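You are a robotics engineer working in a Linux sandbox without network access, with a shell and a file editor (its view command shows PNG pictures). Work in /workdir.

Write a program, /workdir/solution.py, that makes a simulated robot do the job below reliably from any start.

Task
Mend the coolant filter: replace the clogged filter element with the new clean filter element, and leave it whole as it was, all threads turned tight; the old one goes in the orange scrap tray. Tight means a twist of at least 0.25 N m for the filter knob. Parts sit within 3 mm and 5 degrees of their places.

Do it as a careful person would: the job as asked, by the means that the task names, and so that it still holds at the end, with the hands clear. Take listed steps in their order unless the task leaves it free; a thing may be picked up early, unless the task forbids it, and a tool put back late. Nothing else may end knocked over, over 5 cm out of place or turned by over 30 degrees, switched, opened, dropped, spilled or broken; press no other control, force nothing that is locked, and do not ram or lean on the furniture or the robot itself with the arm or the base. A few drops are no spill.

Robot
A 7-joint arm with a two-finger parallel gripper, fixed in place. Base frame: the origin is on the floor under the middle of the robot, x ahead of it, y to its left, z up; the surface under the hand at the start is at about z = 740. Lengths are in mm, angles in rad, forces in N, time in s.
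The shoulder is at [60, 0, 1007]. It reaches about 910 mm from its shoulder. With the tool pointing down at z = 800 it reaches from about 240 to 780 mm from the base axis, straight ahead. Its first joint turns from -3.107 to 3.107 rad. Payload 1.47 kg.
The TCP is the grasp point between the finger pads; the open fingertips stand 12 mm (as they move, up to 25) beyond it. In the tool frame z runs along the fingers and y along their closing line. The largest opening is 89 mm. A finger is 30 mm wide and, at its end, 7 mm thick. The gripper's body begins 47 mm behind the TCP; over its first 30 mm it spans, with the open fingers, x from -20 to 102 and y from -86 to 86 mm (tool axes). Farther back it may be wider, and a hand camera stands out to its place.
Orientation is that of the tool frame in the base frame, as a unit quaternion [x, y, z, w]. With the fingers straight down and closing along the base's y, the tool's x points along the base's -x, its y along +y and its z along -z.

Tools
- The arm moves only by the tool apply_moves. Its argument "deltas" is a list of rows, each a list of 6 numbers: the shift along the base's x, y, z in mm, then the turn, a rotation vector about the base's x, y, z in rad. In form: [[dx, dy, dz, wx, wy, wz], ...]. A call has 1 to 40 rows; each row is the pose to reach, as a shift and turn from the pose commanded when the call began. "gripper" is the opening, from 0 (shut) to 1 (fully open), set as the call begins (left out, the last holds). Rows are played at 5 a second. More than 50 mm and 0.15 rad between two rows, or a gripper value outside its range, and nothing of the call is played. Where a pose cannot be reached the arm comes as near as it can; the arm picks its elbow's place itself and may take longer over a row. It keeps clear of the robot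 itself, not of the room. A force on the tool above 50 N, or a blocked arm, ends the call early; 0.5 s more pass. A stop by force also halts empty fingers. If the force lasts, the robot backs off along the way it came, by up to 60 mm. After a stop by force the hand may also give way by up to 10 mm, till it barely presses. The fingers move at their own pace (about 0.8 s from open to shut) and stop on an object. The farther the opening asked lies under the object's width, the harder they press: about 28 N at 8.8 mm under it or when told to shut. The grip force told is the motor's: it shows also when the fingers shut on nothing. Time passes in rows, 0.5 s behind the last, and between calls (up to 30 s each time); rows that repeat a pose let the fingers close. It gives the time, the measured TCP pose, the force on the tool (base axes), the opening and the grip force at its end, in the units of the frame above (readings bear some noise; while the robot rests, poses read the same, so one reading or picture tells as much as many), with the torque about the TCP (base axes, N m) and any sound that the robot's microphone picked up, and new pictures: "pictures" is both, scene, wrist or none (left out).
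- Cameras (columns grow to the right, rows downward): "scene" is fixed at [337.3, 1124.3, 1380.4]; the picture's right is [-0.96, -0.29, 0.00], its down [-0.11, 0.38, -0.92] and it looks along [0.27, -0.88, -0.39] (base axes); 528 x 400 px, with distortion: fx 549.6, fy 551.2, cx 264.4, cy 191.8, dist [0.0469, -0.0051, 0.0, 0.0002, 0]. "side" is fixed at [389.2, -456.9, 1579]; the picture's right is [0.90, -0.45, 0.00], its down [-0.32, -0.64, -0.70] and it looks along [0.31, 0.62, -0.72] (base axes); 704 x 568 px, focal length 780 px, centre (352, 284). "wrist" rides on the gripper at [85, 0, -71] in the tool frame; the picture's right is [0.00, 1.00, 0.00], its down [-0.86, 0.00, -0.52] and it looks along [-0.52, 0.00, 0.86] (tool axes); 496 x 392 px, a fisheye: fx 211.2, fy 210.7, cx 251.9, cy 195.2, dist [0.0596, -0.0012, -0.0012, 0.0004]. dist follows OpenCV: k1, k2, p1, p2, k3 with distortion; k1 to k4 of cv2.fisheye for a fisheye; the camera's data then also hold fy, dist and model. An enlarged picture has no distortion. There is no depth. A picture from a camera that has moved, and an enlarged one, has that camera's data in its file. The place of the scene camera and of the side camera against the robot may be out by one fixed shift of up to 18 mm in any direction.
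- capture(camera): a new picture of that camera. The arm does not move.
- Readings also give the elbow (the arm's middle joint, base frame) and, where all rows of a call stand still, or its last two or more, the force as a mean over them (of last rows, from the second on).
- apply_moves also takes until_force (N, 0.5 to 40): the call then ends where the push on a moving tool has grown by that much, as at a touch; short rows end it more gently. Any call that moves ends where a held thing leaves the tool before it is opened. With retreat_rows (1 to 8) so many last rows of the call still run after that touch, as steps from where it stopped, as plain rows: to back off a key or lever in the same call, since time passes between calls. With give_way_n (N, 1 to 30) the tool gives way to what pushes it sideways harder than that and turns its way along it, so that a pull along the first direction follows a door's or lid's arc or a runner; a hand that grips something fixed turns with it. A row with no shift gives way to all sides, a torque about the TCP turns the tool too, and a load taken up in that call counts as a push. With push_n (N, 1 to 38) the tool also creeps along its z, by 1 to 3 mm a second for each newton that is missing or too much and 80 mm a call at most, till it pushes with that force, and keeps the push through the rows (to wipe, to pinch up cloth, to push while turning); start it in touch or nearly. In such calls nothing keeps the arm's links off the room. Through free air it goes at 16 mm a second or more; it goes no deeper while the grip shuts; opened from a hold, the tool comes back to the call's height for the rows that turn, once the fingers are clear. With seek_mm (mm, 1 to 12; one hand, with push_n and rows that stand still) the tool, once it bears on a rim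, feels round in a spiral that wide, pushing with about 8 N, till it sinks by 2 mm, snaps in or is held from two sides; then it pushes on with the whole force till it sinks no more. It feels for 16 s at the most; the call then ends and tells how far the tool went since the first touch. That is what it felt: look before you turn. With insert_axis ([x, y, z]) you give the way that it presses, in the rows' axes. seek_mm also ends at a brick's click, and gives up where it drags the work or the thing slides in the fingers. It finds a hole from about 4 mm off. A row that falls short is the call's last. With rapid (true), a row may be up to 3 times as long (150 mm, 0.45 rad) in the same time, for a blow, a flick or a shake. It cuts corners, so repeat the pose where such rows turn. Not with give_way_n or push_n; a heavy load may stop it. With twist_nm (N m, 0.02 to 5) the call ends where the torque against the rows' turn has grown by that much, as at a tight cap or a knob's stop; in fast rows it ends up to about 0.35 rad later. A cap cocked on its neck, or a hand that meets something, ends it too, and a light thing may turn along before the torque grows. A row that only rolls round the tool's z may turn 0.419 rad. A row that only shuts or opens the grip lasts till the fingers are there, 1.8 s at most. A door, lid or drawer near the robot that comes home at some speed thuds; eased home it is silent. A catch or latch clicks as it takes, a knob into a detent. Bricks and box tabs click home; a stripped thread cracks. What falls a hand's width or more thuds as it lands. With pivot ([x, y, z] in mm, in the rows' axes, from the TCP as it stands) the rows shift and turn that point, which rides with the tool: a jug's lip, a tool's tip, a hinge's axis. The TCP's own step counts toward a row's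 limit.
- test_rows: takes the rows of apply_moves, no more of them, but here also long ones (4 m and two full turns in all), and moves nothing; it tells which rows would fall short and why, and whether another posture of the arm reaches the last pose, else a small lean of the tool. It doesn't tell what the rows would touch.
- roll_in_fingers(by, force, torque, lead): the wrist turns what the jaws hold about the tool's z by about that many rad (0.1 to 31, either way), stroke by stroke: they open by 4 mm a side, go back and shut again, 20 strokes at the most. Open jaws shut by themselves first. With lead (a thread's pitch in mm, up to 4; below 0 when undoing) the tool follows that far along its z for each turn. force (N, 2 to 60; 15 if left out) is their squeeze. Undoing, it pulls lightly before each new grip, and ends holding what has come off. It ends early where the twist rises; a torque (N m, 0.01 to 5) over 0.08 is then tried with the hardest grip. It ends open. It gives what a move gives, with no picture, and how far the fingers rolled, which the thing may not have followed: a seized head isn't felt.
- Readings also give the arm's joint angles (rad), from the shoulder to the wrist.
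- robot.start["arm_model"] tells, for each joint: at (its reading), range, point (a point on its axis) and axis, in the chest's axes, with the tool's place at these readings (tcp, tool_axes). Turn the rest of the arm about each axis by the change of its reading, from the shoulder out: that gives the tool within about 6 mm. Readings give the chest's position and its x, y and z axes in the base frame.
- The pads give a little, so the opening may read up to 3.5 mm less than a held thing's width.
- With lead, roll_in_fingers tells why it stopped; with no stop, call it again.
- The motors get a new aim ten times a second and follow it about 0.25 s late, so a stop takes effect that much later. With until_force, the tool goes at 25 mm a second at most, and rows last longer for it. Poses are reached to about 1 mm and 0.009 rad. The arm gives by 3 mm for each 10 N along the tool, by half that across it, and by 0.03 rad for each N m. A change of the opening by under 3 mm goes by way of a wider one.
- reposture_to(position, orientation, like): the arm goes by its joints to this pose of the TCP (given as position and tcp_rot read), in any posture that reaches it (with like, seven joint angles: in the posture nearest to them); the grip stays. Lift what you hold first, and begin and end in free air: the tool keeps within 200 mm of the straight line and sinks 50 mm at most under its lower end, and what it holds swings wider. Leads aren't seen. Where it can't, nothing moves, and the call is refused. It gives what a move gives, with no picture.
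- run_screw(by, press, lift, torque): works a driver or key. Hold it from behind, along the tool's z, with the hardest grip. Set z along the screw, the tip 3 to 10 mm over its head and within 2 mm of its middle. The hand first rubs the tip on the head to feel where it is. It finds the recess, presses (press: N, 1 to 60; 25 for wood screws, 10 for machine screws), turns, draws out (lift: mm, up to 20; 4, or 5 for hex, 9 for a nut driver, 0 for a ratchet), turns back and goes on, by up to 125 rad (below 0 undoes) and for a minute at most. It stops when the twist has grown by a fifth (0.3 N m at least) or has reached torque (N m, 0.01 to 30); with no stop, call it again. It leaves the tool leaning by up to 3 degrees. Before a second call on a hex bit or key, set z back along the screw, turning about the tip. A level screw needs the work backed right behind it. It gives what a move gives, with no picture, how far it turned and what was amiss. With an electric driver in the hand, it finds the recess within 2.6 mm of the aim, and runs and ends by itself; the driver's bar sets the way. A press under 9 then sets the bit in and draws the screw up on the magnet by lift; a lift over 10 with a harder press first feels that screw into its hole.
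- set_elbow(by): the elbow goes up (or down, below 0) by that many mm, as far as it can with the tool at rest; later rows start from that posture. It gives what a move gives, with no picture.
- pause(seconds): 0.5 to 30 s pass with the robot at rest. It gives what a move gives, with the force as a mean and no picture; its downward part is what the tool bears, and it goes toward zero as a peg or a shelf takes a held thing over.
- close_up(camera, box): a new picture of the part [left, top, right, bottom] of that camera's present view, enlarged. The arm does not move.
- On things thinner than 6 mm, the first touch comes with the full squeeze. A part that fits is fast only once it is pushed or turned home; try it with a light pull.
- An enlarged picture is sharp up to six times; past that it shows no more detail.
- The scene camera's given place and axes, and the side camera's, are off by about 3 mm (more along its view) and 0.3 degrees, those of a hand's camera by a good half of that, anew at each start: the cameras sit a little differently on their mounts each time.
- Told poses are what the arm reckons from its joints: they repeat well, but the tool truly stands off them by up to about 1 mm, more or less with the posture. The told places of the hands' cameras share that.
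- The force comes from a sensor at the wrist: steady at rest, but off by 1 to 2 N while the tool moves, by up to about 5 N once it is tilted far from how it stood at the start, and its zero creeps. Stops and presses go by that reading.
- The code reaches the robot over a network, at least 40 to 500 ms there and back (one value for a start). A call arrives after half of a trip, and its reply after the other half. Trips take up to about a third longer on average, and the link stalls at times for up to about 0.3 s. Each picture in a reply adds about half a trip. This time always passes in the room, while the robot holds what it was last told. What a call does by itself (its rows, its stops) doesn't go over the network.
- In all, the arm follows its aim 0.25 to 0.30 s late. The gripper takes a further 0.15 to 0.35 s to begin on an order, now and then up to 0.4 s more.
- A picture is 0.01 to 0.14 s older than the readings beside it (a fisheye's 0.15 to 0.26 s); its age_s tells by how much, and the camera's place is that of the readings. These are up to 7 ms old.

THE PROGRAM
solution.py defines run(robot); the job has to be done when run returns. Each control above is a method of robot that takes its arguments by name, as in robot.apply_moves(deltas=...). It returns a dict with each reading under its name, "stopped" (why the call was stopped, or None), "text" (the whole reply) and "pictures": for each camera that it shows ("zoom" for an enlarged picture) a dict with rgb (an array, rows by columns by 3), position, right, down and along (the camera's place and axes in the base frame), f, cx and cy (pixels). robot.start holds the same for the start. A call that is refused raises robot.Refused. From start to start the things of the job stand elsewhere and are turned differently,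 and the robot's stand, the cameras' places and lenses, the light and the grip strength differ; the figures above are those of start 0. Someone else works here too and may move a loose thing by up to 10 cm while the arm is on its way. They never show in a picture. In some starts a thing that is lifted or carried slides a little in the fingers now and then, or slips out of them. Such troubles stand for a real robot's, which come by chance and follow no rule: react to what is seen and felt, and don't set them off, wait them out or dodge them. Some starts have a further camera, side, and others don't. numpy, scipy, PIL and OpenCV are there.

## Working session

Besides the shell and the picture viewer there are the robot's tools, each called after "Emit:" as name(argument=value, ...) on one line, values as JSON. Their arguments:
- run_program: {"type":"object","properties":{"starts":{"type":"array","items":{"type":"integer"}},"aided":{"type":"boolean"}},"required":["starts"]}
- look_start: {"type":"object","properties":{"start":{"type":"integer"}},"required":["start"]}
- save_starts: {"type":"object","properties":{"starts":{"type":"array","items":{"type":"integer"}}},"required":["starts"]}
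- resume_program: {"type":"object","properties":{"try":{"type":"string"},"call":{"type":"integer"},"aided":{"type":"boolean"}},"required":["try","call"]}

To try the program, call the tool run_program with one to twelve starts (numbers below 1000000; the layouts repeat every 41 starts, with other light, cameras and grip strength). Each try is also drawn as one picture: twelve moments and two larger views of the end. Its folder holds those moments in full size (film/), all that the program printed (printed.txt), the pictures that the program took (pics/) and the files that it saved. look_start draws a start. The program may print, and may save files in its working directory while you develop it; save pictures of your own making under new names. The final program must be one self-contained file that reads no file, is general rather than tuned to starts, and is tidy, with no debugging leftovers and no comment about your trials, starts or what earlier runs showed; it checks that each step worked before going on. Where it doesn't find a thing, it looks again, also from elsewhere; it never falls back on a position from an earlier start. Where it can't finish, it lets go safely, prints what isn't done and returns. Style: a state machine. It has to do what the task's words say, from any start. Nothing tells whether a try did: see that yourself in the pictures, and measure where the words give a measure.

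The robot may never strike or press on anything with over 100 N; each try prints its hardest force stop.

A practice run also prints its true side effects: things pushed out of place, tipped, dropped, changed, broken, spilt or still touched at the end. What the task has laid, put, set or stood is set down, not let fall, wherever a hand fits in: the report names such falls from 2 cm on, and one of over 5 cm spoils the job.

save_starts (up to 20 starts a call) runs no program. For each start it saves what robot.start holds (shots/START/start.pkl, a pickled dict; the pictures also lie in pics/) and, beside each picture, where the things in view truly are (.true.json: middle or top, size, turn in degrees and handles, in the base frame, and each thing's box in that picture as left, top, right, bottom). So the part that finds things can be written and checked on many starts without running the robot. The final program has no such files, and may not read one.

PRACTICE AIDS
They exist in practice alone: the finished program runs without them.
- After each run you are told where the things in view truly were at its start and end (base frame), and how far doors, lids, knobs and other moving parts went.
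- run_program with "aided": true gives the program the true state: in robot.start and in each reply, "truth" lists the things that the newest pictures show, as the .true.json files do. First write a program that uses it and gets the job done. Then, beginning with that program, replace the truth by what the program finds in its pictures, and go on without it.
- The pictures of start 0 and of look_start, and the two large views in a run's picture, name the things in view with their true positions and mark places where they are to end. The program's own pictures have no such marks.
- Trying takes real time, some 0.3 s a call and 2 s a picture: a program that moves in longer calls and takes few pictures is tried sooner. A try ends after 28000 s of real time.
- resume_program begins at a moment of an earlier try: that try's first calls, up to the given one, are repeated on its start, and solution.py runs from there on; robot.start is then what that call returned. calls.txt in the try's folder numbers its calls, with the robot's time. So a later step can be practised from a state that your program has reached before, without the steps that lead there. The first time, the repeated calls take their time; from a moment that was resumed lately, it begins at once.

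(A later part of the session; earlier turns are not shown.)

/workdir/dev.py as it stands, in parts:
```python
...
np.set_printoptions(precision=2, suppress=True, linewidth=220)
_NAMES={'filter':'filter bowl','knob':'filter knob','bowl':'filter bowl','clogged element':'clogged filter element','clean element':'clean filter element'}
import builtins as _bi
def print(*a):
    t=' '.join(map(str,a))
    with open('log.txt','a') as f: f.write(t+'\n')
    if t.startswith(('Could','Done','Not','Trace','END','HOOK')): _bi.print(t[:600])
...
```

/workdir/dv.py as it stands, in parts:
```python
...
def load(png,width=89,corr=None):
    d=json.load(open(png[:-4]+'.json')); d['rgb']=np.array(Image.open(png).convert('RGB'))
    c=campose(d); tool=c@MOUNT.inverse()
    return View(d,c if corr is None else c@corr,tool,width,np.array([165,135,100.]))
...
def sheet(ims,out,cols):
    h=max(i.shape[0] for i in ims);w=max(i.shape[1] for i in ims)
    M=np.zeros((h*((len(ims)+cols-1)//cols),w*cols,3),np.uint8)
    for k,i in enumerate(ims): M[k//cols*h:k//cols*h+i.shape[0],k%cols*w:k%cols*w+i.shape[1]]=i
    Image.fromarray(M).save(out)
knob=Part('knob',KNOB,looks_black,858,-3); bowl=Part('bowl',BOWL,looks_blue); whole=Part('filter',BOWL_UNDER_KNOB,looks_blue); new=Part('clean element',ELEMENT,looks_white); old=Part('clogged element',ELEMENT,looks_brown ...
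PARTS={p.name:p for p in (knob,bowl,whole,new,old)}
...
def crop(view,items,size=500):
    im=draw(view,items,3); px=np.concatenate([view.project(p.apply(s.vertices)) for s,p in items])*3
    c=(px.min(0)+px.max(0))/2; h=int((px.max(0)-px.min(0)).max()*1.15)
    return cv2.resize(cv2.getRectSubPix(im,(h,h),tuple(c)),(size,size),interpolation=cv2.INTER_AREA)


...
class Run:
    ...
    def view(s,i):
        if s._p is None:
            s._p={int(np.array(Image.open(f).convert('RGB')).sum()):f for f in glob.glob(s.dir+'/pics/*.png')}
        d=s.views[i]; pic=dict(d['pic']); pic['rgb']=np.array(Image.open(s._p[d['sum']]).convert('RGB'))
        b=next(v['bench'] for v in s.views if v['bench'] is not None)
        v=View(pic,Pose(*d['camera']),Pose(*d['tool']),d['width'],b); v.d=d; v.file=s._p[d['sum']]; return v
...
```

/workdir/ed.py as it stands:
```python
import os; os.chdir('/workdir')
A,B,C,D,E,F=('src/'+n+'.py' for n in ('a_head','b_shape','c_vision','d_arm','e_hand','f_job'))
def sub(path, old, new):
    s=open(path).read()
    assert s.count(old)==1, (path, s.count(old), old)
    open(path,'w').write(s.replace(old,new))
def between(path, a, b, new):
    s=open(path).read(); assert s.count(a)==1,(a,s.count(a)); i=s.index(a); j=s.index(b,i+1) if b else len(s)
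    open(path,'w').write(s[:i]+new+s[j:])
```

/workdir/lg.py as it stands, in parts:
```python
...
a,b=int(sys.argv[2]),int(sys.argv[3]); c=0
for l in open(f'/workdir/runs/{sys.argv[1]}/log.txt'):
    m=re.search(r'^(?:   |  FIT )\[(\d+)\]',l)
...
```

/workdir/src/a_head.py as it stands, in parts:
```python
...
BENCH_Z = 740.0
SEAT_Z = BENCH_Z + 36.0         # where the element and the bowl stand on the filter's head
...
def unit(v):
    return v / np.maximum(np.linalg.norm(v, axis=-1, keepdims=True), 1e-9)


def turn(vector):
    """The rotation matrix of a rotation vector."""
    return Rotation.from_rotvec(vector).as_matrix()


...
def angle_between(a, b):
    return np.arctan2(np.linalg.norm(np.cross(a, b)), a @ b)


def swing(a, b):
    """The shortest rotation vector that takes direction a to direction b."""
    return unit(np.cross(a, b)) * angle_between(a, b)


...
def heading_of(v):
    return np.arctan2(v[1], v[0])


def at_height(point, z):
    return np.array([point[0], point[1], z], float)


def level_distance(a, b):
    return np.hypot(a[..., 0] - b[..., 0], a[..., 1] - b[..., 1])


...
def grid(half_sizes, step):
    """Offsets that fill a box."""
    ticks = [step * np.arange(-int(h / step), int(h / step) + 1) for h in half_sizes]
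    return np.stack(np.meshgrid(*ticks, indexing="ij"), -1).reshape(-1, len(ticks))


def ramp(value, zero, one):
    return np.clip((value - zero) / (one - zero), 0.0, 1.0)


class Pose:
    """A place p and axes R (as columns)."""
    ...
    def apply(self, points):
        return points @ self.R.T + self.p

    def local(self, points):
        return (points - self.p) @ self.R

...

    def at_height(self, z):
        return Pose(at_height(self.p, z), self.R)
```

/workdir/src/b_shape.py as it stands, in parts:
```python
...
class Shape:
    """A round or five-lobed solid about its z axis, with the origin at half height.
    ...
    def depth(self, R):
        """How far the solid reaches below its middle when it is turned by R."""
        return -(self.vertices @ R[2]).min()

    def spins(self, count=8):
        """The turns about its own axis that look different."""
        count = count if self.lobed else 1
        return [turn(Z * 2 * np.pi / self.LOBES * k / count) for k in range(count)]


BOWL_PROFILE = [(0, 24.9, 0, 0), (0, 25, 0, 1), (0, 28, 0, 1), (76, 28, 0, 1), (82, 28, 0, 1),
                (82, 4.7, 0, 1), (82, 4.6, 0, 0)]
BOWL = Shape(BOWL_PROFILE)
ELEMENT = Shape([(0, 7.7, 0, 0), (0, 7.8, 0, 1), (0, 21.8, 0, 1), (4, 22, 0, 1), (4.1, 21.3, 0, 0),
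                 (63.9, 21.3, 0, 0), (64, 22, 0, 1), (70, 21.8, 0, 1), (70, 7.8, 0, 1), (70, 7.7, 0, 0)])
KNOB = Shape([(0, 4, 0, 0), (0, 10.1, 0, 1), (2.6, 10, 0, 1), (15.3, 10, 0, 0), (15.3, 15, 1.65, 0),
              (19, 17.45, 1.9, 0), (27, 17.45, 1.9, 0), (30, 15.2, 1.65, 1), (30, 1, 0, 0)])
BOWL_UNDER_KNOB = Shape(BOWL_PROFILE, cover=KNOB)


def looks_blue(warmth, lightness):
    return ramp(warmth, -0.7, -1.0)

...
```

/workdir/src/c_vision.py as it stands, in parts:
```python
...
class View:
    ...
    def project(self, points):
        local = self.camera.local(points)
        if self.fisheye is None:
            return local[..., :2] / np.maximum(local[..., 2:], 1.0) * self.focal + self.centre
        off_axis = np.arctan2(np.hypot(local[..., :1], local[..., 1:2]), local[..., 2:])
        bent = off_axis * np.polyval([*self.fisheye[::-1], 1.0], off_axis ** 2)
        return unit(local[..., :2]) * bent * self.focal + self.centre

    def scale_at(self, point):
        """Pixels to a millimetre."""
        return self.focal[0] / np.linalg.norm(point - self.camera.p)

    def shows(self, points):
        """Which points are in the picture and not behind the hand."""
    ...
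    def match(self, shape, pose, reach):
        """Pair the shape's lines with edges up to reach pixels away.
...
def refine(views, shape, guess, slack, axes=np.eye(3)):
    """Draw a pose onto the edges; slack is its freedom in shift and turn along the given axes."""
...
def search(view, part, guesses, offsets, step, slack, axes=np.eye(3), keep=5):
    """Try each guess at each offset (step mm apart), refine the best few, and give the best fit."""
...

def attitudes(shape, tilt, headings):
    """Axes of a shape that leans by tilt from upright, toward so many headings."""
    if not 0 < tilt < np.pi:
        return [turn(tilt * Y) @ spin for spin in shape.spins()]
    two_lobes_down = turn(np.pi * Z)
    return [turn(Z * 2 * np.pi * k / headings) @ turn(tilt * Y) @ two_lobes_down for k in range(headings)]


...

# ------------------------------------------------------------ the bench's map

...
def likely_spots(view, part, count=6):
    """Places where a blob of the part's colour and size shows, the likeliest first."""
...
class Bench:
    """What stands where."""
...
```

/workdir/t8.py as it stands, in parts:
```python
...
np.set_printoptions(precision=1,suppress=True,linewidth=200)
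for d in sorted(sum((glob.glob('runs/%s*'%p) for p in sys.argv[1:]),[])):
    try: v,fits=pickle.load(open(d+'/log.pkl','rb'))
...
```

```bash
cd /workdir && python3 - <<'E'
from ed import *
between(B,'ELEMENT = Shape(','KNOB = ','''ELEMENT = Shape([(0, 9.3, 0, 0), (0, 9.4, 0, 1), (0, 21.8, 0, 1), (6, 22, 0, 1), (6.1, 21.3, 0, 0),
                 (63.9, 21.3, 0, 0), (64, 22, 0, 1), (70, 21.8, 0, 1), (70, 7.8, 0, 1), (70, 7.7, 0, 0)])
''')
sub(A,'''    def at_height(self, z):
        return Pose(at_height(self.p, z), self.R)
''','''    def at_height(self, z):
        return Pose(at_height(self.p, z), self.R)

    def upended(self):
        return Pose(self.p, self.R * [1, -1, -1])
''')
E
cat > t10.py <<'E'
from dv import *
import sys
def ring(view,part,pose):
    shape=part.shape
    if pose.local(view.camera.p)[2]>0: pose=pose.upended()
    points,found,_,clarity=view.match(shape,pose,2)
    on=(points[:,2]<0)&(level_distance(points,0*Z)<shape.radius-2)
    foot=part.foot(pose); facing=-unit(view.camera.p-foot)@pose.axis
    s=clarity*ramp(np.linalg.norm(found-view.project(pose.apply(points)),axis=1),2.0,1.2)
    return s[on].sum()/max(on.sum(),1),on.sum(),facing*view.scale_at(foot),facing
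out=[]
for d in sorted(glob.glob('runs/013*')+glob.glob('runs/011*')+glob.glob('runs/012*')):
    r=Run(d[5:]); seen=set()
    for f in r.fits:
        t=f['truth']
        if f['part'] in('bowl','clean element') and t and f['sup']>.55 and np.linalg.norm(f['p']-t['centre'])<9:
            x=r.views[f['view']]; pose=Pose(f['p'],f['R']); e=pose.local(x['camera'][0]); key=(f['part'],round(t['tilt']/30),round(t['yaw']/40) if t['tilt']>20 else 0,round(abs(e[2])/40),round(np.hypot(*e[:2])/40))
            if key in seen: continue
            seen.add(key); v=r.view(f['view']); part=PARTS[f['part']]
            pose=refine([v],part.shape,pose,[5,5,5,.05,.05,.3]); s=ring(v,part,pose)
            if s[1]<15: continue
            px=v.project(pose.apply(part.shape.vertices)); cc=(px.min(0)+px.max(0))/2; h=int((px.max(0)-px.min(0)).max()*1.05)
            im=cv2.resize(cv2.getRectSubPix((255*(v.rgb/255)**0.7).astype(np.uint8),(h,h),tuple(cc)),(180,180),interpolation=cv2.INTER_AREA)
            out.append((f['part'],d[5:],f['call'],t['tilt'],s,im))
pickle.dump(out,open('v/ring.pkl','wb'))
E
time python3 t10.py; cat > t11.py <<'E'
from dv import *
out=pickle.load(open('v/ring.pkl','rb'))
for name,fn in (('bowl','a'),('clean element','b')):
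    up=np.array([o[4] for o in out if o[0]==name and o[3]<20])
    for lo,hi in ((0,1),(1,2),(2,9)):
        m=(up[:,2]>lo)&(up[:,2]<=hi)
        if m.any(): print(name,'upright res',lo,hi,m.sum(),np.percentile(up[m,0],[50,90,99,100]))
    L=sorted([o for o in out if o[0]==name and o[3]>=20],key=lambda o:o[4][0]); ims=[]
    for o in L:
        im=o[5].copy(); cv2.putText(im,'%.2f r%.1f f%.1f'%(o[4][0],o[4][2],o[4][3]),(2,12),0,.45,(0,255,0),1); cv2.putText(im,f'{o[1][9:]}@{o[2]}',(2,176),0,.4,(0,255,0),1); ims.append(im)
    sheet(ims,f'v/{fn}.png',9); print(len(ims))
E
python3 t11.py
```

```text
bowl upright res 0 1 2 [0.1  0.11 0.11 0.11]
bowl upright res 1 2 1 [0.07 0.07 0.07 0.07]
bowl upright res 2 9 49 [0.08 0.23 0.33 0.37]
19
clean element upright res 0 1 1 [0.15 0.15 0.15 0.15]
clean element upright res 1 2 10 [0.08 0.18 0.23 0.23]
clean element upright res 2 9 71 [0.01 0.13 0.2  0.22]
20
real	0m48.781s
user	0m43.123s
sys	0m1.564s
```

View /workdir/v/a.png

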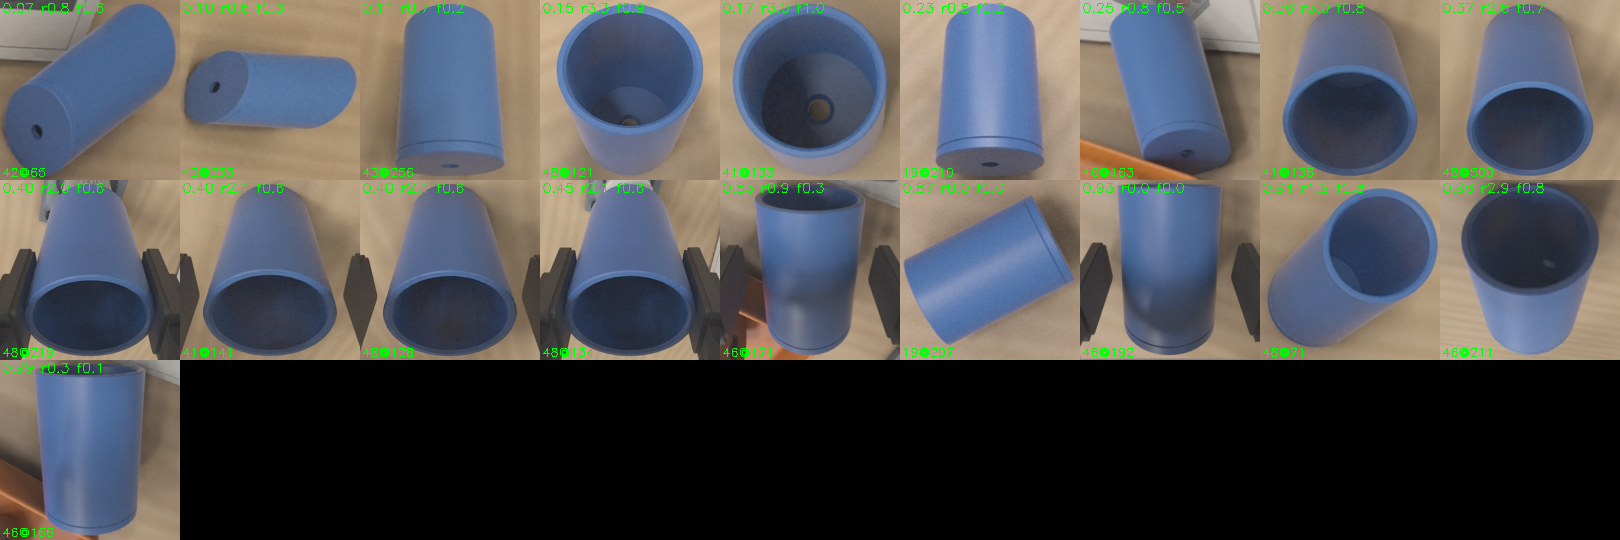

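View /workdir/v/b.png

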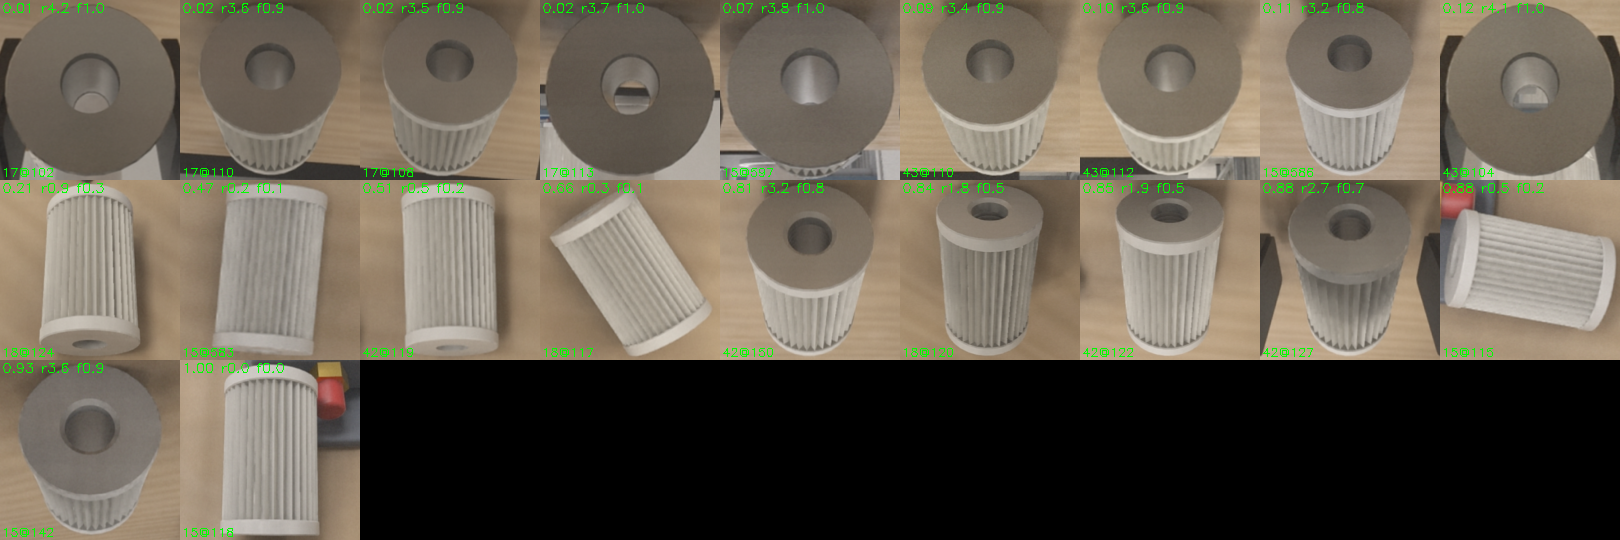

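```bash
cd /workdir && cat > t9.py <<'E'
from dv import *
OUT=Shape([(0,1,0,0),(0,28,0,1),(82,28,0,1),(82,1,0,0)])
def grey(v,pts):
    px=v.project(pts).astype(np.float32); return cv2.remap(v.rgb.mean(-1),px.reshape(1,-1,2),None,cv2.INTER_LINEAR).reshape(pts.shape[:-1])
for run,calls in (('013_start48',(121,126,134)),('013_start41',(133,136)),('013_start46',(211,))):
    r=Run(run)
    for c in calls:
        f=[f for f in r.fits if f['call']==c][-1]; v=r.view(f['view']); pose=refine([v],OUT,Pose(f['p'],f['R']),[5,5,5,.1,.1,.1])
        e=pose.local(v.camera.p); s=np.sign(e[2]); rr=np.arange(20,30,.125)
        for name,a0 in (('near',0),('side',1.57),('side',-1.57),('far',3.14)):
            a=heading_of(e)+a0+np.linspace(-.3,.3,20)
            P=np.stack([rr[:,None]*np.cos(a),rr[:,None]*np.sin(a),41*s+0*rr[:,None]*a],-1); g=grey(v,pose.apply(P)).mean(1); d=np.abs(np.gradient(g))
            print(run,c,name,[(rr[k],round(float(d[k]),1)) for k in range(1,len(rr)-1) if d[k]==d[max(k-4,0):k+5].max() and d[k]>.7])
E
python3 t9.py | sed 's/np.float[0-9]*//g'
```

```text
013_start48 121 near [((20.375), 1.6), ((24.625), 14.5), ((25.5), 12.4), ((27.25), 3.4), ((28.0), 4.5)]
013_start48 121 side [((23.375), 0.8), ((24.25), 11.1), ((25.75), 4.1), ((28.0), 20.9)]
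013_start48 121 side [((24.375), 10.2), ((25.75), 8.9), ((28.0), 20.3)]
013_start48 121 far [((24.0), 14.1), ((26.125), 1.0), ((28.0), 16.5)]Traceback (most recent call last):
  File "/workdir/t9.py", line 8, in <module>
    f=[f for f in r.fits if f['call']==c][-1]; v=r.view(f['view']); pose=refine([v],OUT,Pose(f['p'],f['R']),[5,5,5,.1,.1,.1])
      ~~~~~~~~~~~~~~~~~~~~~~~~~~~~~~~~~~~^^^^
IndexError: list index out of range
```

```bash
cd /workdir && python3 - <<'E'
from ed import *
sub(B,'(0, 24.9, 0, 0), (0, 25, 0, 1)','(0, 25.6, 0, 0), (0, 25.7, 0, 1)')
E
python3 t10.py; python3 t11.py; python3 - <<'E'
import pickle
out=pickle.load(open('/workdir/v/ring.pkl','rb'))
for o in sorted([o for o in out if o[0]=='bowl' and o[3]>=20],key=lambda o:o[4][0]): print(o[1][9:],o[2],o[3],['%.2f'%x for x in o[4]])
E
```

```text
bowl upright res 0 1 2 [0.19 0.22 0.22 0.22]
bowl upright res 1 2 1 [0.06 0.06 0.06 0.06]
bowl upright res 2 9 49 [0.08 0.25 0.29 0.29]
19
clean element upright res 0 1 1 [0.15 0.15 0.15 0.15]
clean element upright res 1 2 10 [0.08 0.18 0.23 0.23]
clean element upright res 2 9 71 [0.01 0.13 0.2  0.22]
20
42 65 90 ['0.03', '60.00', '0.78', '0.61']
43 253 90 ['0.05', '60.00', '0.63', '0.65']
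19 210 90 ['0.19', '60.00', '0.77', '0.25']
43 256 90 ['0.23', '60.00', '0.66', '0.21']
46 163 90 ['0.24', '60.00', '0.81', '0.49']
41 141 180 ['0.46', '60.00', '2.13', '0.59']
48 128 180 ['0.57', '60.00', '2.09', '0.58']
48 134 180 ['0.61', '60.00', '2.12', '0.58']
46 211 90 ['0.61', '60.00', '2.93', '0.81']
48 71 180 ['0.63', '60.00', '1.86', '0.84']
48 500 180 ['0.64', '60.00', '2.62', '0.74']
48 219 179 ['0.67', '60.00', '1.99', '0.56']
41 136 180 ['0.67', '60.00', '2.96', '0.82']
19 207 90 ['0.87', '60.00', '0.03', '0.01']
48 121 180 ['0.90', '60.00', '3.29', '0.89']
46 192 90 ['0.93', '60.00', '0.02', '0.01']
46 171 90 ['0.94', '60.00', '0.88', '0.24']
46 166 90 ['0.95', '60.00', '0.30', '0.10']
41 133 180 ['1.00', '60.00', '3.01', '0.99']
```

```bash
cd /workdir && python3 - <<'E'
from ed import *
sub(B,'''        return [turn(Z * 2 * np.pi / self.LOBES * k / count) for k in range(count)]
''','''        return [turn(Z * 2 * np.pi / self.LOBES * k / count) for k in range(count)]

    def resting_attitudes(self):
        """The ways to stand or lie on a level floor whose outlines differ."""
        standing = [turn(tilt * Y) @ spin for tilt in (0, np.pi)[:1 + self.lobed] for spin in self.spins(6)]
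        lying = [min((turn(tilt * Y) @ spin for tilt in np.radians(range(55, 95))), key=self.depth)
                 for spin in self.spins(2)]
        headings = np.radians(range(0, 360, 15) if self.lobed else range(0, 180, 8))
        return standing + [turn(heading * Z) @ R for heading in headings for R in lying]

    def leaning_attitudes(self):
        tilts = np.radians(range(20, 180, 20) if self.lobed else range(10, 90, 14))
        return [turn(heading * Z) @ turn(tilt * Y) @ spin for tilt in tilts for spin in self.spins(2)
                for heading in np.arange(0, 2 * np.pi, (tilts[1] - tilts[0]) / np.sin(tilt))]
''')
between(C,'def attitudes(','# ------------------------------------------------------------ the bench','''def foot_evidence(view, part, pose):
    """Above 0 where a picture bears out which end of a round part is its foot: the mouth there is the wider one."""
    if pose.local(view.camera.p)[2] > 0:
        return -foot_evidence(view, part, pose.upended())
    points, found, _, clarity = view.match(part.shape, pose, 2)
    clarity = clarity * ramp(np.linalg.norm(found - view.project(pose.apply(points)), axis=1), 2.0, 1.2)
    mouth = (points[:, 2] < 0) & (level_distance(points, 0 * Z) < part.shape.radius - 2)
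    facing = unit(part.foot(pose) - view.camera.p) @ pose.axis
    weight = ramp(facing, 0.3, 0.6) * ramp(facing * view.scale_at(pose.p), 0.4, 1.5)
    return weight * (clarity[mouth] - 0.4).sum() / Shape.SIDES


def recognise(view, part, spot):
    """Fit a part that shows near spot, whichever way it stands, lies or leans."""
    eye, shape = view.camera.p, part.shape

    def in_sight(floor, R):
        return Pose(eye + (spot - eye) * (floor + shape.depth(R) - eye[2]) / (spot[2] - eye[2]), R)

    guesses = [in_sight(part.seat, R) for R in shape.spins(6)]
    guesses += [in_sight(BENCH_Z, R) for R in shape.resting_attitudes()]
    fit = search(view, part, guesses, grid([30, 30, 0], 2.5), 2.5, [6, 6, 6, 0.1, 0.1, 0.3], keep=8)
    if fit.support < 0.65:
        guesses = [in_sight(floor, R) for floor in (BENCH_Z + 5, SEAT_Z + 50) for R in shape.leaning_attitudes()]
        offsets = grid([21, 21, 0], 3.5) @ turn(swing(Z, eye - spot)).T
        fit = max(fit, search(view, part, guesses, offsets, 3.5, [30, 30, 30, 0.3, 0.3, 0.3], keep=10), key=merit)
    return fit


''')
E
cat > t12.py <<'E'
# far close-ups of fallen parts: recognise on true and false spots
from dv import *
import sys,time
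name=sys.argv[1]; part=PARTS[name]; ims=[]; rng=np.random.default_rng(0)
for d in sorted(sum((glob.glob('runs/%s*'%p) for p in sys.argv[2:]),[])):
    r=Run(d[5:]); seen=set(); nf=0
    for f in r.fits:
        x=r.views[f['view']]; t=f['truth']
        if f['part']!=name or not t or x['camera'][0][2]<1120 or f['call']<16: continue
        key=tuple(np.round(np.r_[x['camera'][0],f['guess'][0],t['centre']]/25))
        if key in seen: continue
        seen.add(key); v=r.view(f['view']); eye=v.camera.p; g=f['guess'][0]; z=BENCH_Z+part.shape.height/2
        spot=eye+(g-eye)*(z-eye[2])/(g[2]-eye[2]); tc=np.array(t['centre']); true=angle_between(tc-eye,spot-eye)*np.linalg.norm(tc-eye)<32
        if not true:
            nf+=1
            if nf>4: continue
        c=time.time(); fit=recognise(v,part,spot)
        print(d[9:],f['call'],'TRUE ' if true else 'false',t['tilt'],'%.0f'%np.degrees(angle_between(fit.pose.axis,Z)),'sup %.2f col %.2f'%(fit.support,fit.colour),(fit.pose.p-tc).round() if true else fit.pose.p.round(),'%.1fs'%(time.time()-c))
        if true or fit.support>.58:
            im=crop(v,[(part.shape,fit.pose)],200); cv2.putText(im,f"{d[14:]}@{f['call']} {'T' if true else 'F'}{t['tilt']} {fit.support:.2f}",(2,12),0,0.45,(255,255,0),1); ims.append(im)
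sheet(ims[:48],'v/a.png',8)
E
python3 t12.py knob 013
```

```text
start14 48 false 180 79 sup 0.43 col 0.76 [619. 110. 857.] 2.7s
start14 48 false 180 79 sup 0.43 col 0.76 [619. 110. 857.] 3.7s
start14 49 false 180 100 sup 0.43 col 0.85 [647.  26. 782.] 3.8s
start14 49 false 180 100 sup 0.43 col 0.85 [647.  26. 782.] 4.0s
start15 703 false 180 79 sup 0.58 col 0.77 [582. 157. 836.] 4.0s
start15 703 false 180 79 sup 0.58 col 0.77 [582. 157. 836.] 3.6s
start15 704 false 180 103 sup 0.50 col 0.78 [603.  70. 760.] 3.7s
start15 704 false 180 103 sup 0.50 col 0.78 [603.  70. 760.] 3.8s
start17 218 false 180 83 sup 0.61 col 0.85 [672. 280. 757.] 4.0s
start17 218 false 180 83 sup 0.61 col 0.85 [672. 280. 757.] 4.2s
start17 219 false 180 79 sup 0.42 col 0.82 [617. 109. 860.] 4.1s
start17 219 false 180 79 sup 0.42 col 0.82 [617. 109. 860.] 4.0s
start18 234 false 70 79 sup 0.51 col 0.89 [581. -50. 839.] 3.0s
start18 234 false 70 79 sup 0.51 col 0.89 [581. -50. 839.] 4.0s
start18 235 false 70 79 sup 0.53 col 0.74 [582.  33. 835.] 3.5s
start18 235 false 70 79 sup 0.53 col 0.74 [582.  33. 835.] 3.3s
start18 238 TRUE  70 70 sup 0.87 col 0.82 [-0. -1. -3.] 1.1s
start18 238 TRUE  70 70 sup 0.87 col 0.82 [-0. -1. -3.] 1.1s
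start19 45 false 0 68 sup 0.52 col 0.69 [696. 133. 754.] 3.5s
start19 45 false 0 68 sup 0.52 col 0.69 [696. 133. 754.] 3.8s
start19 46 false 0 140 sup 0.54 col 0.82 [660.  26. 846.] 3.5s
start19 54 false 0 139 sup 0.50 col 0.85 [661.  27. 845.] 3.5s
start19 80 TRUE  0 3 sup 0.91 col 0.83 [ 1.  1. -5.] 1.2s
start3 45 false 63 79 sup 0.51 col 0.80 [581. -14. 837.] 3.6s
start3 45 false 63 79 sup 0.51 col 0.80 [581. -14. 837.] 3.7s
start3 46 false 63 79 sup 0.48 col 0.66 [580.  77. 840.] 3.8s
start3 46 false 63 79 sup 0.48 col 0.66 [580.  77. 840.] 4.0s
start3 49 TRUE  63 64 sup 0.93 col 0.80 [-2.  0. -3.] 1.3s
start3 49 TRUE  63 64 sup 0.93 col 0.80 [-2.  0. -3.] 1.1s
start43 322 false 90 74 sup 0.56 col 0.87 [619. -46. 858.] 2.7s
start43 322 false 90 74 sup 0.56 col 0.87 [619. -46. 858.] 3.9s
start43 323 false 90 74 sup 0.58 col 0.76 [623.  34. 843.] 4.1s
start43 323 false 90 74 sup 0.58 col 0.76 [623.  34. 843.] 4.1s
```

View /workdir/v/a.png

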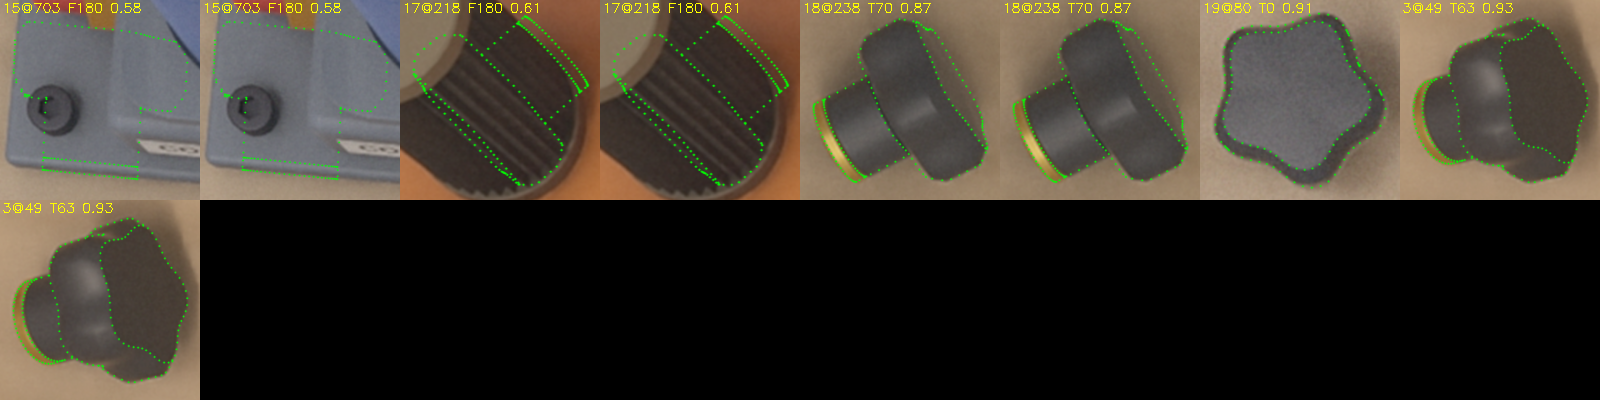

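```bash
cd /workdir && cat > t13.py <<'E'
# candidate ranks in lookout views after call 16
from dv import *
import sys
NAMES={'knob':'filter knob','bowl':'filter bowl','clogged element':'clogged filter element','clean element':'clean filter element'}
name=sys.argv[1]; part=PARTS[name]; ims=[]
for d in sorted(sum((glob.glob('runs/%s*'%p) for p in sys.argv[2:]),[])):
    r=Run(d[5:]); seen=set(); o=[]
    import re; m=re.search(r'HEAD \[(.*?)\] (\S+)',open(d+'/log.txt').read())
    if not m: continue
    b=Bench([]); b.head=Pose([float(x) for x in m.group(1).split()],turn(np.radians(float(m.group(2)))*Z))
    for i,x in enumerate(r.views):
        t=x['truth'].get(NAMES[name])
        if not t or x['camera'][0][2]<1120 or x['call']<16 or x['pic'].get('model')!='fisheye': continue
        key=tuple(np.round(np.r_[x['camera'][0],t['centre']]/40))
        if key in seen or level_distance(np.array(t['centre']),b.head.p)<5: continue
        seen.add(key); v=r.view(i); eye=v.camera.p; tc=np.array(t['centre'])
        S=likely_spots(v,part,count=20) if 'bench' not in likely_spots.__code__.co_varnames else likely_spots(v,part,b,count=20)
        k=[j for j,s in enumerate(S) if angle_between(tc-eye,s-eye)*np.linalg.norm(tc-eye)<30]
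        o.append((x['call'],t['tilt'],k[0] if k else ('-' if v.shows(tc[None])[0] else 'hid')))
        if len(seen)<3 and t['tilt']>20:
            im=cv2.resize(cv2.getRectSubPix(v.rgb.astype(np.uint8),(50,50),tuple(v.project(tc))),(200,200),interpolation=cv2.INTER_CUBIC); cv2.putText(im,f"{d[14:]} {o[-1]}",(2,12),0,0.45,(255,255,0),1); ims.append(im)
    print(d[5:],o)
sheet(ims[:32],'v/a.png',8)
E
python3 t13.py knob 013
```

```text
013_start14 [(47, 180, '-'), (91, 180, 'hid')]
013_start15 [(114, 0, 4), (702, 180, '-')]
013_start17 [(65, 0, 2), (217, 180, 'hid')]
013_start18 [(116, 0, 6), (233, 70, 4)]
013_start19 [(44, 0, 4)]
013_start3 [(44, 63, 4)]
013_start41 [(108, 0, 4)]
013_start42 [(64, 0, 3), (118, 0, 5)]
013_start43 [(252, 0, 4), (321, 90, 'hid')]
013_start46 [(93, 0, 6)]
013_start47 [(93, 0, 2)]
013_start48 [(70, 0, 4)]
```

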